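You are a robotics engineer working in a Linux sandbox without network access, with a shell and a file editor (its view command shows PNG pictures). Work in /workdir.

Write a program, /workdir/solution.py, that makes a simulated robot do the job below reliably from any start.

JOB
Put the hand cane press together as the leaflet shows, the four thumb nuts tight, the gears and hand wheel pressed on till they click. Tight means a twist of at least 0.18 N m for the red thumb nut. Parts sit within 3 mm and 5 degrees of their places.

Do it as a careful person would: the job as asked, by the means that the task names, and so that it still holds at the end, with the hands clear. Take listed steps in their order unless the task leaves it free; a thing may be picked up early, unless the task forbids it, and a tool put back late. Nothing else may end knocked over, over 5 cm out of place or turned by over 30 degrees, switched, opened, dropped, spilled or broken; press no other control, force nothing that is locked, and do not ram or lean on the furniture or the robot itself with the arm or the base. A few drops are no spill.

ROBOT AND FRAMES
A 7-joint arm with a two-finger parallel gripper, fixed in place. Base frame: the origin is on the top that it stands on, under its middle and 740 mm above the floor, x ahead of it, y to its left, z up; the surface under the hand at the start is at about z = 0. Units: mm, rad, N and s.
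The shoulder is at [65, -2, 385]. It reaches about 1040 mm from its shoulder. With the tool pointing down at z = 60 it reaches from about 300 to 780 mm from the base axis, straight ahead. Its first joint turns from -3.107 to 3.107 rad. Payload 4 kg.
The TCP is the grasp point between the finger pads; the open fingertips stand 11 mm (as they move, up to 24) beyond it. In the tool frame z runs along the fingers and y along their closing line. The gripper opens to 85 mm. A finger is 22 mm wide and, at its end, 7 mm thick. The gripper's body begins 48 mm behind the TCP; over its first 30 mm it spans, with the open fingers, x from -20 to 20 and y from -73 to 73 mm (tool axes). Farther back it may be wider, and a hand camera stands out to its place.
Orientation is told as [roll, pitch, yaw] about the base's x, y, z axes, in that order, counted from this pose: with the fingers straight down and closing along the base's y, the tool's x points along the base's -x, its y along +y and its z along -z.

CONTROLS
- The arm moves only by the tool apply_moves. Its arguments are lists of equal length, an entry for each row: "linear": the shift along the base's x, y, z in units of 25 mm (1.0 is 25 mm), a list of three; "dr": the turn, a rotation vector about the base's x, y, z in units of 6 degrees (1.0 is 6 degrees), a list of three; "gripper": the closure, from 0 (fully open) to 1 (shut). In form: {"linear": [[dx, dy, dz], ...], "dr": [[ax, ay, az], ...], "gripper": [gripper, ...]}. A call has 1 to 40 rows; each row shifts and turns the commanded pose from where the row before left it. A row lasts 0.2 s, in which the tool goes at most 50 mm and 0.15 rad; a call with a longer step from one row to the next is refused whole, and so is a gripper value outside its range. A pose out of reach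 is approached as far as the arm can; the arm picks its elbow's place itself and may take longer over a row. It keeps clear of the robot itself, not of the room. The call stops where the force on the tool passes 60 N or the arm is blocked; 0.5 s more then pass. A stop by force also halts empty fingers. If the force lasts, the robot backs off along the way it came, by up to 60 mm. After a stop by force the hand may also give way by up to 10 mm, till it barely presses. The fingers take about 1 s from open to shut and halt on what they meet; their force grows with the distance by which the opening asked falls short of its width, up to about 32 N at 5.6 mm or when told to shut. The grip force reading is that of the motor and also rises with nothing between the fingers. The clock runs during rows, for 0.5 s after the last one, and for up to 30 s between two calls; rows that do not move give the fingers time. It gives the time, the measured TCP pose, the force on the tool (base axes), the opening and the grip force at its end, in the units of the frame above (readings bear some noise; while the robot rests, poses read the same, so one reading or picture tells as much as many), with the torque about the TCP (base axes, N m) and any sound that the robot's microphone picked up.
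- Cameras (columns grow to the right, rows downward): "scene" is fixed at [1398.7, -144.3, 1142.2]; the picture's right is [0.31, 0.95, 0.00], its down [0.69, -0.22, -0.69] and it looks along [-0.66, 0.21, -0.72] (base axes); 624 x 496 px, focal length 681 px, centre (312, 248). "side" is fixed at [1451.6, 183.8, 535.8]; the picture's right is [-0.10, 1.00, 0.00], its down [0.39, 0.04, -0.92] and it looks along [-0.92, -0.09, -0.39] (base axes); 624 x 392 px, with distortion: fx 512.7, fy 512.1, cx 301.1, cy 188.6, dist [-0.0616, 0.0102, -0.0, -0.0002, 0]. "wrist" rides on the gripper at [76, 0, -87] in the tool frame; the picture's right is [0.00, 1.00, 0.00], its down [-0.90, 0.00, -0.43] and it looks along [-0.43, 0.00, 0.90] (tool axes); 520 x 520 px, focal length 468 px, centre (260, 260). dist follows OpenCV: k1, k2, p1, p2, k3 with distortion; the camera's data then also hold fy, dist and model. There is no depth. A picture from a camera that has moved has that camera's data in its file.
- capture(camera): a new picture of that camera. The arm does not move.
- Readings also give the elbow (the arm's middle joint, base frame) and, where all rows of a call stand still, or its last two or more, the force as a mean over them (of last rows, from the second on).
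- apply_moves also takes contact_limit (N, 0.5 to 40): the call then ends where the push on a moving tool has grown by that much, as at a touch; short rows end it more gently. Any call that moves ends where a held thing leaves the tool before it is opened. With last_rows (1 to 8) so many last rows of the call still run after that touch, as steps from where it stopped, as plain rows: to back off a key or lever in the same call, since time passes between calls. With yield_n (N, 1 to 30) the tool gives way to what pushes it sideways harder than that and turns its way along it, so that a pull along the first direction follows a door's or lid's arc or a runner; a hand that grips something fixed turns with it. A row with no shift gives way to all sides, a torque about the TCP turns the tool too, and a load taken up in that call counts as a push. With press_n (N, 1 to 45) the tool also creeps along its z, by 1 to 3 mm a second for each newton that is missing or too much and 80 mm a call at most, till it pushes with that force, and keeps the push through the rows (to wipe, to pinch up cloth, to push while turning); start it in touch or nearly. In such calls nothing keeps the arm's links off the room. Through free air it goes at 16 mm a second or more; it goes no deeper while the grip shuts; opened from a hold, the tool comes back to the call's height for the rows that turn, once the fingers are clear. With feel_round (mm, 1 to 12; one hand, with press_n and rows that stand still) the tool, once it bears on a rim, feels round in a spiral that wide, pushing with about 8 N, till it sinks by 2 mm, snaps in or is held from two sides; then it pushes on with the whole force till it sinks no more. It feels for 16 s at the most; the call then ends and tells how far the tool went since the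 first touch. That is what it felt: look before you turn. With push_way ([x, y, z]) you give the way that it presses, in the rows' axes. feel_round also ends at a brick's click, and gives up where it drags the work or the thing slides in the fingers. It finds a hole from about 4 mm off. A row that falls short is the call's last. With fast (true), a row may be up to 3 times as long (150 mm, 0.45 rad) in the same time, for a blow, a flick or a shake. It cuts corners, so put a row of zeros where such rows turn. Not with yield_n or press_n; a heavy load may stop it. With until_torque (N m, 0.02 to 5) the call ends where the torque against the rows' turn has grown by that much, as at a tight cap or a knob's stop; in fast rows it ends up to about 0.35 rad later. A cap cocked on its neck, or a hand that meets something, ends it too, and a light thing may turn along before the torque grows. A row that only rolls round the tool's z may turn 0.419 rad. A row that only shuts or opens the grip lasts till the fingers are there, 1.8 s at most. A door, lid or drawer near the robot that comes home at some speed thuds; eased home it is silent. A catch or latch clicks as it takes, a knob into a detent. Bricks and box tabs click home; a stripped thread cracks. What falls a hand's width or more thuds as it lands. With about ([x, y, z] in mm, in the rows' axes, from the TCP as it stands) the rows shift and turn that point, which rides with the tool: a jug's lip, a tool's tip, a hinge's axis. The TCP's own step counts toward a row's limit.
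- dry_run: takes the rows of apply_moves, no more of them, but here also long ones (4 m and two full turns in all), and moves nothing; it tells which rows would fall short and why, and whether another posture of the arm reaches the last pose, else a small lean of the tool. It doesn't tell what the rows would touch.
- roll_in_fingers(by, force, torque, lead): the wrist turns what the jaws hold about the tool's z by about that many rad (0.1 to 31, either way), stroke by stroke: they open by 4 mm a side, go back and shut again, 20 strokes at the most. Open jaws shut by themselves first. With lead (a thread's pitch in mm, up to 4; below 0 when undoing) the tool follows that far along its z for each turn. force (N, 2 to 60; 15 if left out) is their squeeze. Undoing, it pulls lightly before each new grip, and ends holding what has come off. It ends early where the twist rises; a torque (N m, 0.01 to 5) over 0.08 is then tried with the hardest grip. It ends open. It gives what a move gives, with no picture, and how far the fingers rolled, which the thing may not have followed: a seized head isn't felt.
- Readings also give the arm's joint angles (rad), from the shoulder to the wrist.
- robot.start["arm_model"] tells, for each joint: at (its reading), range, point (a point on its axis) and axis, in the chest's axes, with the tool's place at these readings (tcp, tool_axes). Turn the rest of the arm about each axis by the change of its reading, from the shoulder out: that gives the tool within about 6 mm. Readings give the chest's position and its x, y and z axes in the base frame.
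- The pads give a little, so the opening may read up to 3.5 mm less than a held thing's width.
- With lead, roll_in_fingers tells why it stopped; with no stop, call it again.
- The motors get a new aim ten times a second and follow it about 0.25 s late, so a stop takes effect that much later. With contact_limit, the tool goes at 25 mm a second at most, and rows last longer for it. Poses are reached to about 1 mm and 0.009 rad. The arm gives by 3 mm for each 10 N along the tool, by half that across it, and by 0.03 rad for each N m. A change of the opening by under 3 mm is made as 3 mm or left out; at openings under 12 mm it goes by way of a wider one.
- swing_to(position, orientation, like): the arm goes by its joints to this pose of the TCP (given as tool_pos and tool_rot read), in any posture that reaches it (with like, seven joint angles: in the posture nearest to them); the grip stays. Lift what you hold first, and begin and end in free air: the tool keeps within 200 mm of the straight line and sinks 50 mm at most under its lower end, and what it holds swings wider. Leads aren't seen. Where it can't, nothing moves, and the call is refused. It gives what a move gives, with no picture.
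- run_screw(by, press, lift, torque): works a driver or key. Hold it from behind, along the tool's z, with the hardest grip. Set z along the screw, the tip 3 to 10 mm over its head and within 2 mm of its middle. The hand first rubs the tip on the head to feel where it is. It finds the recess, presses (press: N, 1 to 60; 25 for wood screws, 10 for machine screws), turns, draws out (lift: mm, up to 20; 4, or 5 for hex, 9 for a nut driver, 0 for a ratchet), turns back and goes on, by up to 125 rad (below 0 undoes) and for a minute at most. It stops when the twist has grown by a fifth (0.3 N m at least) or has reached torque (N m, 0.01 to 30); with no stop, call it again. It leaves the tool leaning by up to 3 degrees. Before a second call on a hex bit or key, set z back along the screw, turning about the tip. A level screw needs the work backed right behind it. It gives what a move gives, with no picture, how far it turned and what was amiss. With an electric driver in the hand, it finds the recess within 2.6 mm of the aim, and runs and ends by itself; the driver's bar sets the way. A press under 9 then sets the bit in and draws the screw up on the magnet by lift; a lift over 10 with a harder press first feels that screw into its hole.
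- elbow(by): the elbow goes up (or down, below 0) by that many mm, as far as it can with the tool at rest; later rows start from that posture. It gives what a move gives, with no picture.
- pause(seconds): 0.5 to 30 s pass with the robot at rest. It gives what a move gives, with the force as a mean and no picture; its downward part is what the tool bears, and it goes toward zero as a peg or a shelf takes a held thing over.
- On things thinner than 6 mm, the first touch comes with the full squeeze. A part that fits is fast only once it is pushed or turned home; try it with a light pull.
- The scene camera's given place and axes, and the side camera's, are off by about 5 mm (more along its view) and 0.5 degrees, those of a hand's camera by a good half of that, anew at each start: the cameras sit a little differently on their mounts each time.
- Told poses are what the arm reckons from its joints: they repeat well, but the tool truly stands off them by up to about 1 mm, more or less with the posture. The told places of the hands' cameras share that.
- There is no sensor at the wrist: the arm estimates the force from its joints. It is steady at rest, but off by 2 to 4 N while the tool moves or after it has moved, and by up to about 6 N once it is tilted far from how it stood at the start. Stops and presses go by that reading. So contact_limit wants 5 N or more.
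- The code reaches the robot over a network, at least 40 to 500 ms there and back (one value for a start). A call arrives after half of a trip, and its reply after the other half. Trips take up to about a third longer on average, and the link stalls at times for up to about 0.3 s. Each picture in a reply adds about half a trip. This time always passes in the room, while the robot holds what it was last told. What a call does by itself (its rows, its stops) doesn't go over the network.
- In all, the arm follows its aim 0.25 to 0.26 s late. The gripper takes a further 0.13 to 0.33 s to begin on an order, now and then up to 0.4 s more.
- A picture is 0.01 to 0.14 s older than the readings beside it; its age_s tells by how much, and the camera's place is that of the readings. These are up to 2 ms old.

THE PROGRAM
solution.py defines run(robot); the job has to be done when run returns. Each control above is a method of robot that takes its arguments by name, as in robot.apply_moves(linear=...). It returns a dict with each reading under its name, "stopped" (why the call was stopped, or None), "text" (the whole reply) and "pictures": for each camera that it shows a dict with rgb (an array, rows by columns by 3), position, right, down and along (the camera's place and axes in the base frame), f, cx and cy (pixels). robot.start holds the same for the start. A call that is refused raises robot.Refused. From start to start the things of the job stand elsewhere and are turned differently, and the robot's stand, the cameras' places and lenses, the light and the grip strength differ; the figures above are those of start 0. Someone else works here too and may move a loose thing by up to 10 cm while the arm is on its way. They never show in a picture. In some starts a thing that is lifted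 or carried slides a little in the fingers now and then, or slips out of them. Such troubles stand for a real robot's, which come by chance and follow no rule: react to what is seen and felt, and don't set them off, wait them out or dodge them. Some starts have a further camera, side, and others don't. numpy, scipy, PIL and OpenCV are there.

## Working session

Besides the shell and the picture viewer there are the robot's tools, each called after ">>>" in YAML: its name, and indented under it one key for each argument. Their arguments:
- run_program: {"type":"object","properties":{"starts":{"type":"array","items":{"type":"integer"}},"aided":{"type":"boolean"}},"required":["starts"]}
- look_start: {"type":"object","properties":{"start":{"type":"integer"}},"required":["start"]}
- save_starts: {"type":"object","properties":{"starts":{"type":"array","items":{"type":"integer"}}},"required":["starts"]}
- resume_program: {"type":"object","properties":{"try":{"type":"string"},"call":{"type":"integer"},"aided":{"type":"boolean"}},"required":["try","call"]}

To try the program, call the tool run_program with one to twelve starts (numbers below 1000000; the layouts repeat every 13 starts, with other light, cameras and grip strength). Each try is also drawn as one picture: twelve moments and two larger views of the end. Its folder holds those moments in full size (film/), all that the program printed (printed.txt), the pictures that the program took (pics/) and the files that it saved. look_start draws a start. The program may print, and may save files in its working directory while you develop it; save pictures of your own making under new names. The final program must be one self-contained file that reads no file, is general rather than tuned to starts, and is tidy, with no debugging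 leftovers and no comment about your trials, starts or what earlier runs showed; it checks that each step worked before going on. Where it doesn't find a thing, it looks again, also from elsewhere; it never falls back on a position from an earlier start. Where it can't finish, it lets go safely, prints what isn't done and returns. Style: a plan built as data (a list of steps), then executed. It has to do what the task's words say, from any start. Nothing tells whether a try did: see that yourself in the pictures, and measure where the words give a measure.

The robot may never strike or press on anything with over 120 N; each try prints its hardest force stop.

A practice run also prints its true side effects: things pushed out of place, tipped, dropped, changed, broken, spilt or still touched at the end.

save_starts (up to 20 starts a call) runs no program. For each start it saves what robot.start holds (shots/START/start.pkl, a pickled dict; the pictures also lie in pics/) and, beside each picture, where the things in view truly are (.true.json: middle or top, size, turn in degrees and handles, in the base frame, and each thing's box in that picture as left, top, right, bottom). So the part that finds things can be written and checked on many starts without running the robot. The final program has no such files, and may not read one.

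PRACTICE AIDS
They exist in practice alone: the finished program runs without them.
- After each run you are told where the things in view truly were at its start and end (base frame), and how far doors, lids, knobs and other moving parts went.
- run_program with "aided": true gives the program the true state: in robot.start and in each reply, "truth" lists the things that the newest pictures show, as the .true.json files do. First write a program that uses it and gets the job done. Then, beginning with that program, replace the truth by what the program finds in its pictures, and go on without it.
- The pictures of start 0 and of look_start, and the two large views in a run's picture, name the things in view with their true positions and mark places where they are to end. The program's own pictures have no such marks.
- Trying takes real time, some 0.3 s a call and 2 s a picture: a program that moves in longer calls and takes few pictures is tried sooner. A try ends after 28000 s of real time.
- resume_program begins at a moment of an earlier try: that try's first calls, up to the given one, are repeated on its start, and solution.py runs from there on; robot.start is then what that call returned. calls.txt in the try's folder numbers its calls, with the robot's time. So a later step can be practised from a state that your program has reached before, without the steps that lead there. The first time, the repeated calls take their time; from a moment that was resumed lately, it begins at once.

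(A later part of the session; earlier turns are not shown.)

```bash
cd /workdir && wc -l src/*.py && cat src/a_geom.py src/b_parts.py
```

```text
   242 src/a_geom.py
   141 src/b_parts.py
   397 src/c_vision.py
   167 src/d_arm.py
   265 src/e_world.py
   251 src/f_eyes.py
   253 src/g_plan.py
   366 src/h_job.py
  2082 total
import contextlib
import functools
import itertools
import math
from collections import Counter
from typing import NamedTuple

import cv2
import numpy as np
from scipy.spatial.transform import Rotation

cv2.setNumThreads(1)

# ------------------------------------------------------------------ geometry
# Poses are 4x4 matrices, lengths are mm, angles are rad.

X, Y, Z = np.eye(3)
RAD = math.pi / 180
norm = np.linalg.norm


def unit(v):
    return np.asarray(v, float) / norm(v)


def pose(place=(0, 0, 0), turn=None):
    T = np.eye(4)
    T[:3, 3] = place
    if turn is not None:
        T[:3, :3] = turn
    return T


def shift(x=0.0, y=0.0, z=0.0):
    return pose((x, y, z))


def spin(axis, angle=1.0):
    return pose(turn=Rotation.from_rotvec(np.asarray(axis, float) * angle).as_matrix())


def inverse(T):
    return pose(-T[:3, :3].T @ T[:3, 3], T[:3, :3].T)


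def carry(T, points):
    return np.asarray(points, float) @ T[:3, :3].T + T[:3, 3]


def turn_between(A, B):
    """The rotation vector, in base axes, that turns pose A as pose B."""
    return Rotation.from_matrix(B[:3, :3] @ A[:3, :3].T).as_rotvec()


def nudge(T, step):
    """T shifted by step[:3] and turned about its origin by step[3:], both in its own axes."""
    return T @ shift(*step[:3]) @ spin(step[3:6])


def offset(A, B):
    """The step that nudges A onto B."""
    D = inverse(A) @ B
    return np.r_[D[:3, 3], Rotation.from_matrix(D[:3, :3]).as_rotvec()]


def blend(A, B, share):
    return pose(A[:3, 3] + share * (B[:3, 3] - A[:3, 3]), (spin(turn_between(A, B), share) @ A)[:3, :3])


def wrap(angle):
    return (angle + math.pi) % (2 * math.pi) - math.pi


def angle_about(axis, a, b):
    """The turn about an axis from direction a to direction b, both across that axis."""
    return math.atan2(np.cross(a, b) @ axis, a @ b)


def tip_onto(a, b):
    """The least turn that takes direction a onto direction b."""
    axis = np.cross(a, b)
    if norm(axis) < 1e-9:
        return np.eye(4) if a @ b > 0 else spin(unit(np.cross(a, X if abs(a[0]) < 0.9 else Y)), math.pi)
    return spin(unit(axis), math.atan2(norm(axis), a @ b))


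def turned_at(point, turn):
    """A turn about the origin, made about a point instead."""
    return pose(point) @ turn @ pose(-np.asarray(point, float))


def ramp(value, zero, one):
    return np.clip((value - zero) / (one - zero), 0, 1)


def arc(u, v, radius, first, last, count):
    angles = np.linspace(first, last, count)
    return [(u + radius * math.cos(a), v + radius * math.sin(a)) for a in angles]


def circle(radius, u=0.0, v=0.0, count=24):
    return arc(u, v, radius, 0, 2 * math.pi, count + 1)[:-1]


def oblong(u0, u1, v0, v1):
    return [(u0, v0), (u1, v0), (u1, v1), (u0, v1)]


def rounded(half_u, half_v, radius):
    corners = enumerate([(1, 1), (-1, 1), (-1, -1), (1, -1)])
    return [p for k, (s, t) in corners
            for p in arc(s * (half_u - radius), t * (half_v - radius), radius, k * math.pi / 2, (k + 1) * math.pi / 2, 5)]


class Prism:
    """An outline, perhaps with holes, drawn out along the x, y or z axis."""

    def __init__(self, axis, low, high, outline, holes=(), drawn=True):
        self.order = {"x": [1, 2, 0], "y": [2, 0, 1], "z": [0, 1, 2]}[axis]
        self.low, self.high = min(low, high), max(low, high)
        self.drawn = drawn
        self.loops = []
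        for k, loop in enumerate([outline, *holes]):
            loop = np.array(loop, float)
            ahead = np.roll(loop, -1, 0)
            leftward = np.sum(loop[:, 0] * ahead[:, 1] - loop[:, 1] * ahead[:, 0]) > 0
            self.loops.append(loop if leftward == (k == 0) else loop[::-1])
        self.a = np.vstack(self.loops)
        self.d = np.vstack([np.roll(loop, -1, 0) - loop for loop in self.loops])
        self.boxy = len(self.a) == 4 and not self.d.prod(1).any()
        self.least = np.r_[self.a.min(0), self.low]
        self.most = np.r_[self.a.max(0), self.high]

    def edges(self):
        """Rows of (one end, other end, normal of one face, normal of the other face)."""
        rows = []
        for loop in self.loops:
            along = np.roll(loop, -1, 0) - loop
            out = np.c_[along[:, 1], -along[:, 0], np.zeros(len(loop))] / norm(along, axis=1)[:, None]
            for k, corner in enumerate(loop):
                for w, cap in ((self.low, -Z), (self.high, Z)):
                    rows.append([np.r_[corner, w], np.r_[corner + along[k], w], out[k], cap])
                rows.append([np.r_[corner, self.low], np.r_[corner, self.high], out[k], out[k - 1]])
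        return np.array(rows)[:, :, np.argsort(self.order)]

    def covers(self, flat):
        u, v = flat[:, :1] - self.a[:, 0], flat[:, 1:2] - self.a[:, 1]
        spans = (v < 0) != (v < self.d[:, 1])
        left = (u * self.d[:, 1] - v * self.d[:, 0]) * self.d[:, 1] < 0
        return (spans & left).sum(1) % 2 == 1

    def contains(self, points):
        p = points[:, self.order]
        inside = ((p > self.least) & (p < self.most)).all(1)
        inside[inside] = self.covers(p[inside])
        return inside

    def blocks(self, points, eye):
        """Which lines from the points to the eye pass through the prism."""
        start = points[:, self.order]
        way = eye[self.order] - start + 1e-9
        t0, t1 = (self.least - start) / way, (self.most - start) / way
        enter = np.maximum(np.minimum(t0, t1).max(1), 0)
        leave = np.minimum(np.maximum(t0, t1).min(1), 1)
        hit = enter < leave
        k = np.flatnonzero(hit)
        if len(k) and not self.boxy:
            p = start[k, :2] + way[k, :2] * (enter[k, None] + 1e-7)
            e = way[k, :2] * (leave[k] - enter[k])[:, None]
            u, v = self.a[:, 0] - p[:, :1], self.a[:, 1] - p[:, 1:]
            det = e[:, :1] * self.d[:, 1] - e[:, 1:] * self.d[:, 0] + 1e-12
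            s = (u * self.d[:, 1] - v * self.d[:, 0]) / det
            t = (u * e[:, 1:] - v * e[:, :1]) / det
            hit[k] = ((s > 0) & (s < 1) & (t >= 0) & (t < 1)).any(1) | self.covers(p)
        return hit

    def distance(self, points, cap):
        """How far the nearest point is from the prism (below 0 inside), or cap if that is less."""
        p = points[:, self.order]
        p = p[((p > self.least - cap) & (p < self.most + cap)).all(1)]
        if not len(p):
            return cap
        r = p[:, None, :2] - self.a
        t = np.clip((r * self.d).sum(2) / (self.d ** 2).sum(1), 0, 1)
        side = norm(r - t[..., None] * self.d, axis=2).min(1) * np.where(self.covers(p), -1, 1)
        end = np.maximum(self.low - p[:, 2], p[:, 2] - self.high)
        far = np.hypot(np.maximum(side, 0), np.maximum(end, 0)) + np.minimum(np.maximum(side, end), 0)
        return min(cap, far.min())


def box(x0, x1, y0, y1, z0, z1, drawn=True):
    return Prism("z", z0, z1, oblong(x0, x1, y0, y1), drawn=drawn)


def rod(axis, low, high, radius, u=0.0, v=0.0, bore=0.0, count=24, drawn=True):
    holes = [circle(bore, u, v)] if bore else []
    return Prism(axis, low, high, circle(radius, u, v, count), holes, drawn)


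class Shape:
    """A solid made of prisms, with points strung along its edges."""

    def __init__(self, prisms, spacing=2.0):
        self.prisms = prisms
        self.edges = np.vstack([p.edges() for p in prisms if p.drawn])
        length = norm(self.edges[:, 1] - self.edges[:, 0], axis=1)
        counts = np.maximum(1, np.round(length / spacing)).astype(int)
        self.index = np.repeat(np.arange(len(counts)), counts)
        self.share = np.concatenate([(np.arange(n) + 0.5) / n for n in counts])[:, None]
        ends = self.edges[self.index]
        self.points = ends[:, 0] + self.share * (ends[:, 1] - ends[:, 0])
        self.tangents = (ends[:, 1] - ends[:, 0]) / length[self.index, None]
        self.faces = ends[:, 2:]
        self.sharp = (ends[:, 2] * ends[:, 3]).sum(1) < 0.85
        self.lifted = self.points + 0.15 * self.faces.sum(1)
        self.corners = np.unique(np.vstack([p.edges()[:, 0] for p in prisms]).round(2), axis=0)
        self.middle = (self.corners.min(0) + self.corners.max(0)) / 2
        self.radius = norm(self.corners - self.middle, axis=1).max()

    def filling(self):
        """Some points spread through the solid."""
        points = np.random.default_rng(0).uniform(self.corners.min(0), self.corners.max(0), (6000, 3))
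        return points[np.any([prism.contains(points) for prism in self.prisms], 0)][:60]

    def blocks(self, points, eye):
        hit = np.zeros(len(points), bool)
        for prism in self.prisms:
            hit |= prism.blocks(points, eye)
        return hit

    def seen_from(self, eye):
        """The edge points that show from a place in the shape's own axes, and which are on its outline."""
        facing = ((eye - self.points)[:, None] * self.faces).sum(2) > 0
        outline = facing[:, 0] != facing[:, 1]
        k = np.flatnonzero(outline | (self.sharp & facing[:, 0]))
        k = k[~self.blocks(self.lifted[k], eye)]
        return k, outline[k]

    def distance(self, points, cap):
        points = points[norm(points - self.middle, axis=1) < self.radius + cap]
        return min([p.distance(points, cap) for p in self.prisms]) if len(points) else cap
from a_geom import *  # part

# --------------------------------------------------------------------- parts
# Each part is modelled in the axes that it has in the finished press: x along
# the rollers toward the hand wheel, -y toward the red label, z up.

POST_X, STUD_Y = 64.0, 27.0
BASE_TOP, SLOT_FLOOR, POST_TOP, STUD_TOP = 15.8, 64.8, 168.7, 190.0
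BOARD_TOP, BOARD_HALF = 8.0, np.array([130.0, 160.0])
NUT_WIDTH, THREAD_PITCH = 24.6, 1.25
TEETH = 20
SIDES = (1, -1)


def frame_shape():
    prisms = [box(-94.6, 94.6, -84.6, 84.6, 4.8, BASE_TOP), box(-45.3, 45.3, -82.6, -69.7, BASE_TOP, BASE_TOP + 0.1)]
    for s in SIDES:
        inner, outer = s * (POST_X - 6.7), s * (POST_X + 6.7)
        wall = [(-59.8, BASE_TOP), (59.8, BASE_TOP), (38.9, 64), (-38.9, 64)]
        prisms += [Prism("x", inner, outer, wall), box(-44.5, 44.5, s * 54.1, s * 58.9, BASE_TOP, 22.2)]
        for t in SIDES:
            prisms.append(box(inner, outer, t * 15.35, t * 38.7, 64, POST_TOP))
            prisms.append(rod("z", POST_TOP, STUD_TOP - 0.9, 2.75, s * POST_X, t * STUD_Y, count=16))
    return Shape(prisms, 3)


def bearing_shape(height, notch_below, notch_above):
    def outline(half):
        below = arc(0, 0, 7.6, math.pi, 0, 9) if notch_below else []
        above = arc(0, height, 7.6, 0, -math.pi, 9) if notch_above else []
        return [(-half, 0), *below, (half, 0), (half, height), *above, (-half, height)]

    flanges = [Prism("x", s * 7.7, s * 10.9, outline(18.85)) for s in SIDES]
    return Shape([Prism("x", -7.7, 7.7, outline(14.4)), *flanges], 1.5)


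def pan_shape():
    rim = Prism("z", 22, 22.8, rounded(50.35, 51.4, 4), [rounded(48.8, 49.9, 3)])
    wall = [Prism("z", low, low + 7, rounded(out, out + 1, 3), [rounded(out - 1, out, 2)], drawn=False)
            for low, out in ((0, 47.6), (7, 48.7), (14, 49.8))]
    handles = [box(-10.4, 10.4, s * 51.6, s * 67.5, 12.2, 23) for s in SIDES]
    return Shape([rim, box(-45.7, 45.7, -46.7, 46.7, 3.1, 3.2), *wall, *handles], 3)


def sieve_shape():
    tabs = [box(-10.7, 10.7, s * 44, s * 50.3, 8, 20) for s in SIDES]
    return Shape([box(-50.9, 50.9, -51.8, 51.8, 6.5, 8), box(-47, 47, -47.6, 47.6, 0, 6.5),
                  box(-42.1, 42.1, -40, 40, 8, 8.1), *tabs], 3)


def roller_shape(end):
    return Shape([rod("x", -51.1, 51.1, 21.7, count=36), rod("x", -77.3, -51.1, 6.9),
                  rod("x", 51.1, end, 6.9), rod("x", 77.5, 80.7, 10.3)], 2.5)


def gear_shape():
    flank = ((20.8, -1.9), (24.5, -1), (24.5, 1), (20.8, 1.9))
    outline = [(r * math.sin(a + w / r), r * math.cos(a + w / r))
               for a in np.arange(TEETH) * 2 * math.pi / TEETH for r, w in flank]
    return Shape([Prism("x", -6, 6, outline, [circle(7.2)])], 2.5)


def wheel_shape():
    rim = Prism("x", -5.8, 5.8, circle(57.6, count=48), [circle(47.9, count=48)])
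    spokes = [rod(axis, s * 15.5, s * 48.2, 4.5, count=12) for axis in "yz" for s in SIDES]
    return Shape([rim, rod("x", -10.3, 9.7, 15.8, bore=7.15), rod("x", 9.7, 28.6, 7.4, 0, 49.7), *spokes], 3)


def leaflet_shape():
    sheet = Prism("x", -210, 210, [(0, 0), (3, 0), (151, 258), (149, 259)])
    return Shape([sheet, box(-210, 210, 3, 186, 0, 1.5, drawn=False)], 8)


def half_turns(*axes, at=(0, 0, 0)):
    return [np.eye(4)] + [turned_at(at, spin(axis, math.pi)) for axis in axes]


def round_about(axis, count):
    return [spin(axis, k * 2 * math.pi / count) for k in range(count)]


class Kind:
    """A sort of thing: its shape and colour, the turns that map it onto itself, and how it can lie.

    ups are its own directions that may point up, and tilts the slopes it may take on a board's edge.
    ribs is 1 if it has grooves round its x axis, and -1 if the lack of them tells it from a like thing.
    stands tells whether it stays upright without a rack. Along the axis `ends` its two ends look
    alike, but it is mounted the way round in which it came.
    """

    def __init__(self, name, shape, colour, twins=None, ups=(Z,), tilts=(), yaws=36, ribs=0, stands=True, ends=None):
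        self.name, self.shape, self.colour, self.ribs, self.stands, self.ends = name, shape, colour, ribs, stands, ends
        self.twins = np.array(twins or [np.eye(4)])
        self.flips = [np.eye(4)] if ends is None else half_turns(Y, at=shape.middle)
        self.lookalikes = np.vstack([self.twins @ flip for flip in self.flips])
        self.ups, self.tilts, self.yaws = ups, [tilt * RAD for tilt in tilts], yaws

    def rests(self):
        """The ways it can lie on a level top, each told once."""
        rests = []
        for up, turn in itertools.product(self.ups, round_about(Z, self.yaws)):
            rest = turn @ tip_onto(up, Z)
            if all(self.turn_apart(rest, other) > 0.02 for other in rests):
                rests.append(rest)
        return rests

    def turn_apart(self, A, B):
        traces = np.einsum("ij,kij->k", A[:3, :3].T @ B[:3, :3], self.lookalikes[:, :3, :3])
        return math.acos(np.clip((traces.max() - 1) / 2, -1, 1))

    def same_way(self, T, like):
        """Of the poses that look as T does, the one whose ends point more as they do at another pose."""
        if self.ends is None:
            return T
        return max((T @ flip for flip in self.flips), key=lambda T: (T[:3, :3] @ self.ends) @ (like[:3, :3] @ self.ends))


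BOARD = Kind("board", Shape([box(-130, 130, -160, 160, 0, BOARD_TOP)], 6), "wood", half_turns(Z), yaws=72)
LEAFLET = Kind("leaflet", leaflet_shape(), "print", yaws=90)
STAND = Kind("robot's stand", Shape([box(-260, 127, -137, 137, 0, 103)], 12), "black")
FRAME = Kind("frame", frame_shape(), "green", yaws=60)
PAN = Kind("juice pan", pan_shape(), "steel", half_turns(Z), tilts=(7,))
SIEVE = Kind("pulp sieve", sieve_shape(), "steel", half_turns(Z), tilts=(7,))
BRONZE = Kind("bronze bearing", bearing_shape(20, False, True), "brass", half_turns(Z), (Z, X, Y, -Z), (14, 28), 24)
WHITE = Kind("white spacer bearing", bearing_shape(46, True, True), "white", half_turns(Z), (Z, X, Y), (12, 24), 24, ends=Z)
BLACK = Kind("black pressure bearing", bearing_shape(37, True, False), "black", half_turns(Z), (Z, X, Y, -Z), (12, 24), 24)
YOKE = Kind("yoke", Shape([Prism("z", 0.2, 10.8, oblong(-10.8, 10.8, -39.8, 39.8), [circle(3.7, 0, s * STUD_Y) for s in SIDES])]),
            "green", half_turns(Z), (Z, X), (11, 25), ends=Z)
NUT = Kind("thumb nut", Shape([rod("z", 4.7, 15, 12.15, bore=3), rod("z", 0, 4.7, 7)], 1.5), "red",
           round_about(Z, 72), (Z, -Z, X, unit([1, 0, 1])), (17, 34, 50), 12)
GROOVED = Kind("grooved roller", roller_shape(92.4), "steel", round_about(X, 72), yaws=72, ribs=1, stands=False)
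FLUTED = Kind("fluted roller", roller_shape(113.8), "steel", round_about(X, 72), yaws=72, ribs=-1, stands=False)
GEAR_UPS = (Z, carry(spin(X, math.pi / TEETH), Z), X)
BRASS_GEAR = Kind("brass gear", gear_shape(), "brass", round_about(X, TEETH), GEAR_UPS, (12,), ends=X)
BLACK_GEAR = Kind("black gear", gear_shape(), "black", round_about(X, TEETH), GEAR_UPS, (12,), ends=X)
WHEEL = Kind("hand wheel", wheel_shape(), "red", ups=(Z, X), yaws=48, stands=False)
GEAR_RACK = Kind("gear rack", Shape([box(-12, 12, -24, 24, BOARD_TOP, 18)], 3), "wood")
WHEEL_RACK = Kind("wheel rack", Shape([box(-12, 12, -45.5, 45.5, BOARD_TOP, 25.5)], 3), "wood")
CHOCKS = Kind("roller chocks", Shape([box(-45, 45, -20, 20, BOARD_TOP, 13)], 3), "wood")
RACKS = {BRASS_GEAR: GEAR_RACK, BLACK_GEAR: GEAR_RACK, WHEEL: WHEEL_RACK, GROOVED: CHOCKS, FLUTED: CHOCKS}
```

```bash
cd /workdir && cat src/d_arm.py src/e_world.py
```

```text
from c_vision import *  # part

# ----------------------------------------------------------------------- arm

OPEN_GAP = 85.0
TOOL_DOWN = np.diag([-1.0, 1.0, -1.0])


def fingertip(gap):
    """How far the fingertips stand beyond the TCP at an opening."""
    return math.sqrt(57 ** 2 - (gap / 2 - 5.2) ** 2) - 32.1


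@functools.lru_cache(None)
def fingers(gap):
    """The two fingers at an opening, in tool axes."""
    half, tip, spread = gap / 2, fingertip(gap), gap / OPEN_GAP
    bend = np.array([62 + 7 * spread, -62 - 26 * spread])
    pad = [(half, tip), (half + 7, tip), (half + 14, tip - 9), (half + 14, tip - 36), (half, tip - 38)]
    link = [(half, tip - 38), (half + 14, tip - 36), (half + 31, tip - 42), bend, bend - (4, 8), (30, -98)]
    knuckle = [(half + 2, tip - 50), (half + 14, tip - 50), (19, -82), (7, -82)]
    prisms = [Prism("x", -width, width, [(s * y, z) for y, z in outline])
              for outline, width in ((pad, 11), (link, 14), (knuckle, 19.5)) for s in SIDES]
    return Kind("fingers", Shape(prisms, 4), "black")


PALM = Kind("palm, camera and wrist", Shape([
    box(-20, 20, -42, 42, -105, -48), rod("z", -260, -103, 39, count=12), rod("z", -355, -260, 52, count=12),
    box(-56, -30, -18, 18, -122, -84), box(33, 80, -47, 47, -170, -143),
    Prism("y", -14, 14, [(-83, 87), (-95, 62), (-118, 36), (-128, 36), (-119, 73), (-107, 99)])], 8), "black")


class Trouble(Exception):
    """A step did not go as planned."""


class Slipped(Trouble):
    """The held thing left the fingers."""


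class Posture(NamedTuple):
    joints: np.ndarray
    spare: float
    elbow: np.ndarray
    wrist: np.ndarray


class Arm:
    """Moves the tool, and keeps both the pose asked for (aim) and the pose reached (now)."""

    def __init__(self, robot):
        self.robot = robot
        self.closure = 0.0
        self.clicked = False
        self.read(robot.start)
        self.aim = self.now
        model = robot.start["arm_model"]
        points = np.array(model["point"]) + robot.start["chest position"]
        self.shoulder = np.r_[points[0, :2], points[1, 2]]
        self.upper, self.lower = norm(points[3] - points[1]), norm(points[5] - points[3])
        self.hand_length = norm(np.subtract(model["tcp"], model["point"][5]))

    def read(self, reply):
        self.reply = reply
        self.now = pose(reply["tool_pos"], Rotation.from_euler("xyz", reply["tool_rot"]).as_matrix() @ TOOL_DOWN)
        self.force = np.array(reply["ft_force"])
        self.gap = reply["finger_gap"]
        self.joints = np.array(reply["joint angles"])
        self.clicked |= any(sound in str(reply.get("heard")) for sound in ("snap", "click"))
        return reply

    def posture(self, T):
        """The arm at a tool pose with its elbow up, and how much reach it has to spare there."""
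        wrist = T[:3, 3] - self.hand_length * T[:3, 2]
        span = norm(wrist - self.shoulder)
        way = (wrist - self.shoulder) / span
        along = min(self.upper, (self.upper ** 2 - self.lower ** 2 + span ** 2) / (2 * span))
        side = unit([-way[1], way[0], 0])
        upper = along * way + math.sqrt(max(0, self.upper ** 2 - along ** 2)) * np.cross(way, side)
        forearm = unit(span * way - upper)
        hinge = np.cross(forearm, T[:3, 2])
        joints = [math.atan2(way[1], way[0]), angle_about(side, Z, upper), 0, angle_about(side, upper, forearm),
                  angle_about(forearm, hinge, side), math.atan2(norm(hinge), forearm @ T[:3, 2]),
                  math.atan2(hinge @ T[:3, 0], -hinge @ T[:3, 1])]
        spare = min(self.upper + self.lower - span, span - 235, norm(wrist[:2] - self.shoulder[:2]) - 130)
        return Posture(np.array(joints), spare, self.shoulder + upper, wrist)

    def tool_at(self, joints):
        T = pose(self.shoulder)
        for roll, bend, length in zip(joints[::2] * (1, -1, -1, -1), joints[1::2], (self.upper, self.lower, self.hand_length)):
            T = T @ spin(Z, roll) @ spin(Y, bend) @ shift(z=length)
        return T @ spin(Z, math.pi - joints[6])

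    def strain(self, T):
        """How awkward a tool pose is for the arm: 0 at ease, infinite out of reach."""
        joints, spare = self.posture(T)[:2]
        twist, bend, roll = abs(joints[4:])
        if spare < 6 or twist > 1.9 or not 0.15 < bend < 1.98:
            return math.inf
        return max(0, 45 - spare) / 20 + max(0, 0.45 - bend) * 6 + max(0, bend - 1.75) * 5 + max(0, roll - 2.5) * 4

    def within_reach(self, T):
        """The pose, drawn in toward the arm's column as far as the arm needs."""
        inward = unit((self.shoulder - self.posture(T).wrist) * (1, 1, 0))
        for _ in range(30):
            if norm(self.posture(T).wrist - self.shoulder) < self.upper + self.lower - 8:
                break
            T = pose(5 * inward) @ T
        return T

    def rows(self, poses):
        steps = list(zip([self.aim, *poses], poses))
        return {"linear": [((b[:3, 3] - a[:3, 3]) / 25).tolist() for a, b in steps],
                "dr": [(turn_between(a, b) / (6 * RAD)).tolist() for a, b in steps],
                "gripper": [self.closure] * len(steps)}

    def follow(self, poses, **options):
        """Runs through the poses; gives None, or why the robot stopped on the way."""
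        for k in range(0, len(poses), 40):
            batch = poses[k:k + 40]
            start = self.aim
            stopped = self.read(self.robot.apply_moves(**self.rows(batch), **options))["stopped"]
            self.aim = batch[-1]
            if stopped and "row's line" in stopped:
                path = [start, *batch]
                self.aim = min((blend(a, b, s) for a, b in zip(path, path[1:]) for s in np.linspace(0, 1, 17)),
                               key=lambda T: norm(T[:3, 3] - self.now[:3, 3]))
            elif stopped or "press_n" in options or "yield_n" in options:
                self.aim = self.now
            if stopped:
                return stopped
        return None

    def line(self, goal, pace=30.0, **options):
        """Goes straight to a pose, by so many mm a row at most."""
        return self.follow(in_steps([self.aim, goal], pace, ease=not options), **options)

    def set_gap(self, gap):
        self.closure = float(np.clip(1 - gap / OPEN_GAP, 0, 1))
        return self.follow([self.aim])

    def roll(self, angle, torque, pitch):
        """Rolls what is between the fingers down a thread, and leaves them open; gives None, or why it stopped."""
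        stopped = self.read(self.robot.roll_in_fingers(by=angle, force=15, torque=torque, lead=pitch))["stopped"]
        self.aim, self.closure = self.now, 1 - self.gap / OPEN_GAP
        return stopped

    def swing(self, T):
        """Goes by the joints to a tool pose with the elbow up; gives None, or why the robot stopped on the way."""
        turn = Rotation.from_matrix(T[:3, :3] @ TOOL_DOWN).as_euler("xyz")
        like = np.clip(self.posture(T).joints, -3, 3)
        stopped = self.read(self.robot.swing_to(position=T[:3, 3].tolist(), orientation=turn.tolist(), like=like.tolist()))["stopped"]
        self.aim = self.now if stopped else T
        return stopped


def in_steps(corners, pace, ease=True):
    """Rows along a chain of poses, each no longer than the robot takes; with ease, gentle at both ends."""
    lengths = [max(norm(b[:3, 3] - a[:3, 3]) / pace, norm(turn_between(a, b)) / 0.14, 1e-6)
               for a, b in zip(corners, corners[1:])]
    marks = np.r_[0, np.cumsum(lengths)]
    steps = np.ones(math.ceil(marks[-1]))
    if ease and marks[-1] > 0.4:
        steps = np.r_[0.4, np.ones(max(0, math.ceil(marks[-1] - 0.8))), 0.4]
    places = np.interp(np.cumsum(steps) / steps.sum() * marks[-1], marks, np.arange(len(marks)))
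    starts = np.minimum(places.astype(int), len(lengths) - 1)
    return [blend(corners[k], corners[k + 1], place - k) for k, place in zip(starts, places)]
from d_arm import *  # part

# ---------------------------------------------------------------------- grips


class Grip(NamedTuple):
    """A way to hold a part: the tool's pose in the part's axes, and the part's width there."""
    T: np.ndarray
    width: float
    cost: float
    mounts: bool


def grips(point, across, width, toward, depth, angles=(0,), cost=0.0, mounts=True):
    """Grips that close along a line through a point, with the fingertips so far beyond that point."""
    found = []
    for angle, side in itertools.product(angles, SIDES):
        along = carry(spin(across, angle * RAD), toward)
        T = pose(point, np.c_[np.cross(side * across, along), side * across, along]) @ shift(z=depth - fingertip(width))
        found.append(Grip(T, width, cost + abs(angle) / 25, mounts))
    return found


def block_grips(kind, bite):
    """Grips on a block: from above across its thickness to mount it, and from all round to turn it over."""
    shape = kind.shape
    size = np.ptp(shape.corners, axis=0)
    found = grips(shape.middle + Z * (size[2] - bite) / 2, X, size[0], -Z, bite / 2, (0, -10, 10, -20, 20, -30, 30))
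    for k in np.flatnonzero(size < 60):
        across, toward = np.eye(3)[k], np.eye(3)[k - 1]
        for angle, depth in itertools.product(range(0, 360, 15), (0, 5)):
            along = carry(spin(across, angle * RAD), toward)
            reach = min(size / np.maximum(2 * abs(along), 1e-6))
            found += grips(shape.middle - along * max(0, reach - 16), across, size[k], along, depth,
                           cost=1.5 - depth / 10, mounts=False)
    return found


def yoke_grips():
    """Besides the usual grips, some toward either end and one along the whole length."""
    found = block_grips(YOKE, 8.5) + grips((0, 0, 6.5), Y, 79.6, -Z, 4, cost=4, mounts=False)
    for place in (-30, -16, 16, 30):
        found += grips((0, place, 6.5), X, 21.6, -Z, 4, (0, -15, 15), cost=abs(place) / 12)
    return found


def nut_grips():
    """Grips along the nut's axis to mount it; to fetch it, grips from all round, askew or by a finger's corner."""
    found = []
    for across in (carry(turn, Y) for turn in round_about(Z, 24)[:12]):
        found += grips(10 * Z, across, NUT_WIDTH, -Z, 5.5) + grips(12 * Z, across, NUT_WIDTH, -Z, 3, cost=1.5)
        for skew, angle, aside in itertools.product((0, -20, 20), range(-165, 181, 15), (0, -6, 6)):
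            askew = spin(np.cross(across, Z), skew * RAD)
            line, toward = carry(askew, across), carry(askew @ spin(across, angle * RAD), -Z)
            found += grips(10.5 * Z + aside * np.cross(line, toward), line, NUT_WIDTH + abs(skew) / 12, toward, 3.5 - abs(aside) / 6,
                           cost=1 + abs(aside) / 3 + abs(skew) / 6, mounts=False)
    return found


def gear_grips():
    """Grips across the teeth. To clear the press, the tool leans outward or stands out from the gear's face."""
    leans = ((0, 10.5), (5, 8), (10, 5), (15, 2), (25, 2), (35, 2), (45, 2), (55, 2))
    return [grip for turn, side, (lean, aside) in itertools.product(round_about(X, 2 * TEETH), SIDES, leans) for grip in
            grips(side * aside * X, carry(turn, Y), 45.5, carry(turn @ spin(Y, side * lean * RAD), -Z), 5,
                  cost=aside / 10, mounts=side > 0)]


def roller_grips(balance):
    return [grip for turn in round_about(X, 24) for grip in
            grips(balance * X, carry(turn, Y), 43.6, carry(turn, -Z), 11, (0, -10, 10, -20, 20, -30, 30))]


def pan_grips():
    """Grips on either handle, clear of the wall."""
    return [grip for s, lean in itertools.product(SIDES, (-12, 0, 12, 24, 36)) for grip in
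            grips((0, s * (53.6 + 11 * math.cos(lean * RAD) + 8 * abs(math.sin(lean * RAD))), 18), X, 21.6, -Z, 7, [-s * lean])]


def sieve_grips():
    """Grips on either tab, clear of the plate."""
    return [grip for s, lean in itertools.product(SIDES, (0, 12, 24, 36)) for grip in
            grips((0, s * 47, 15), X, 21.6, -Z, 5.5 * math.cos(lean * RAD) - 5 * math.sin(lean * RAD), [-s * lean])]


def in_view(grips):
    """The grips, with a cost on those that have the part on the side away from the camera."""
    return [grip._replace(cost=grip.cost + 3 * (inverse(grip.T)[0, 3] < 0)) for grip in grips]


GRIPS = {
    PAN: in_view(pan_grips()), SIEVE: in_view(sieve_grips()),
    BRONZE: block_grips(BRONZE, 10), WHITE: block_grips(WHITE, 18), BLACK: block_grips(BLACK, 11),
    YOKE: yoke_grips(), NUT: nut_grips(),
    GROOVED: roller_grips(1.5), FLUTED: roller_grips(3.5),
    BRASS_GEAR: gear_grips(), BLACK_GEAR: gear_grips(),
    WHEEL: [grip for angle in range(-45, 46, 9) for turn in (0, -15, 15, -30, 30) for grip in
            grips((19.5 + max(0, -angle) / 5, 0, 49.7), carry(spin(X, turn * RAD), Y), 14.8,
                  carry(spin(X, turn * RAD) @ spin(Y, angle * RAD), -Z), 8, cost=abs(angle) / 40 + abs(turn) / 20)],
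}


# ---------------------------------------------------------------------- table


def apart(one, other, cap):
    """The distance between two bodies, or cap if that is less."""
    if norm(one.middle - other.middle) > one.kind.shape.radius + other.kind.shape.radius + cap:
        return cap
    between = inverse(one.T) @ other.T
    cap = one.kind.shape.distance(carry(between, other.kind.shape.points), cap)
    return other.kind.shape.distance(carry(inverse(between), one.kind.shape.points), cap)


class Table:
    """What is known to stand on the table. Until it has been surveyed, all below the level counts as taken."""

    def __init__(self):
        self.level = 280.0
        self.frame = None
        self.boards, self.loose = [], []
        self.fixtures = [Body(STAND, np.eye(4))]
        self.seated, self.berths = {}, {}

    def press(self):
        """The frame and the parts seated in it."""
        return [self.frame, *(Body(body.kind, self.frame.T @ body.T) for body in self.seated.values())] if self.frame else []

    def seat(self, step):
        """Where a step's part is to sit; the sieve follows the pan most of the way, and the gears' teeth mesh."""
        seat = step.seat
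        for body in self.seated.values():
            if step.kind is SIEVE and body.kind is PAN:
                seat = shift(*body.T[:2, 3] / 1.5) @ seat
            elif step.kind is BLACK_GEAR and body.kind is BRASS_GEAR:
                seat = seat @ spin(X, math.pi / TEETH - math.atan2(-body.T[1, 2], body.T[2, 2]))
        return self.frame.T @ seat

    def bodies(self, but=None):
        return [body for body in self.press() + self.fixtures + self.loose if body is not but]

    def room(self, movers, but=None, cap=30.0, floor=1):
        """The least distance from the moving bodies to anything else, or cap if that is less.

        Distances to the table and the boards, whose heights are well known, count `floor` times.
        """
        for mover in movers:
            cap = min(cap, floor * (carry(mover.T, mover.kind.shape.corners)[:, 2].min() - self.level))
            for body in self.boards + self.bodies(but):
                if cap > 0:
                    times = floor if body.kind is BOARD else 1
                    cap = times * apart(mover, body, cap / times)
        return cap

    def room_at(self, points, cap, but=None):
        return min([cap] + [body.kind.shape.distance(carry(inverse(body.T), points), cap) for body in self.bodies(but)])

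    def free_spots(self, part):
        """Level places on or between the boards where a part can be set down, each with the room left round it."""
        radius = part.kind.shape.radius
        corners = np.vstack([carry(body.T, body.kind.shape.corners) for body in [self.frame, *self.boards]])[:, :2]
        outline = cv2.convexHull(np.float32(corners))
        for x, y in itertools.product(*map(np.arange, corners.min(0), corners.max(0), (25, 25))):
            column = np.array([(x, y, z) for z in (10, 50, 100)])
            beyond = beyond_boards(column, self.boards)[0]
            if cv2.pointPolygonTest(outline, (x, y), True) > radius + 15 and not -radius - 10 < beyond < radius + 30:
                room = self.room_at(column, radius + 70, part) - radius
                if room > 12:
                    yield np.array([x, y, BOARD_TOP * (beyond < 0)]), room


# --------------------------------------------------------------------- pilot


class Pilot:
    """Takes the hand, and what it holds, from place to place without touching anything."""

    def __init__(self, arm, table):
        self.arm, self.table = arm, table
        self.held = None

    @staticmethod
    def movers(T, gap, held):
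        hand = [Body(fingers(round(gap)), T), Body(PALM, T)]
        return hand + [Body(held.kind, T @ held.T)] if held else hand

    def room(self, T, gap, held=None, but=None, cap=30.0, floor=1):
        """How far the hand, a held part and the forearm are from everything else at a tool pose."""
        posture = self.arm.posture(T)
        forearm = np.linspace(posture.wrist, posture.elbow, 6)
        return self.table.room(self.movers(T, gap, held), but, self.table.room_at(forearm, cap + 55, but) - 55, floor)

    def raised(self, T, height):
        """The pose, lifted till the lowest point of the hand and its load is at a height."""
        lowest = min(carry(body.T, body.kind.shape.corners)[:, 2].min() for body in self.movers(T, self.arm.gap, self.held))
        return self.arm.within_reach(shift(z=max(0, height - lowest)) @ T)

    def swing_path(self, start, goal):
        """The tool's poses as the joints go evenly from one pose to another."""
        first, last = (self.arm.posture(T).joints for T in (start, goal))
        first[6] = self.arm.joints[6] + wrap(first[6] - self.arm.joints[6])
        return [start, *(self.arm.tool_at(joints) for joints in np.linspace(first, last, 13)[1:-1]), goal]

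    def margin(self, path, least):
        """By how much a path falls short of keeping well clear of things; the count ends once it is under least."""
        ends = [(T[:3, 3], self.room(T, self.arm.gap, self.held)) for T in (path[0], path[-1])]
        margin = 0.0
        for T in in_steps(path, 25, ease=False):
            wanted = min(25, *(room - 2 + 0.1 * norm(T[:3, 3] - place) for place, room in ends))
            room = self.room(T, self.arm.gap, self.held, cap=max(wanted, 2))
            margin = min(margin, round(room - wanted, 3)) if room > min(1, wanted) else -math.inf
            if margin <= least:
                break
        return margin

    def travel(self, goal):
        """Goes to a pose: straight if it is near, else by the lowest swing that keeps clear, or the roomiest."""
        start = self.arm.aim
        if norm(goal[:2, 3] - start[:2, 3]) < 80 and norm(turn_between(start, goal)) < 0.4 and self.margin([start, goal], -1) == 0:
            return self.go(goal)
        best, most = None, -math.inf
        for height in (150, 190, 230, 305, 360):
            path = self.swing_path(self.raised(start, height), self.raised(goal, height))
            margin = self.margin([start, *path, goal], most)
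            if margin > most:
                best, most = path, margin
            if most == 0:
                break
        if best is None:
            raise Trouble("no free path")
        self.go(best[0], rest=False)
        self.swing_along(best)
        self.go(goal)

    def swing_along(self, path):
        """Swings along a path, in as many pieces as keep each swing near to its straight line."""
        places = np.array([T[:3, 3] for T in path])
        astray = norm(places - np.linspace(places[0], places[-1], len(path)), axis=1).max()
        if astray < 130 and places[:, 2].min() > places[[0, -1], 2].min() - 35:
            with contextlib.suppress(self.arm.robot.Refused):
                return self.arrive(self.arm.swing(path[-1]), path[-1])
        if len(path) == 2:
            return self.go(path[-1])
        self.swing_along(path[:len(path) // 2 + 1])
        self.swing_along(path[len(path) // 2:])

    def go(self, goal, pace=35.0, rest=True):
        """Goes straight to a pose through free air."""
        if rest or not np.allclose(goal, self.arm.aim):
            self.arrive(self.arm.follow(in_steps([self.arm.aim, goal], pace) + [goal] * rest), goal)

    def ease(self, goal):
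        """Goes straight to a pose, slowly enough to stop at a touch."""
        self.arrive(self.arm.line(goal, 5, contact_limit=10) and "the hand or its load met something", goal)

    def arrive(self, stopped, goal):
        """Checks that the tool and its load have got to a pose."""
        self.check_hold()
        miss = offset(self.arm.now, goal)
        if stopped or norm(miss[:3]) > 8 or norm(miss[3:]) > 0.06:
            self.arm.aim = self.arm.now
            raise Trouble(stopped or "the arm fell short")

    def check_hold(self):
        if self.held and self.arm.gap < 4:
            raise Slipped("the part left the fingers")
```

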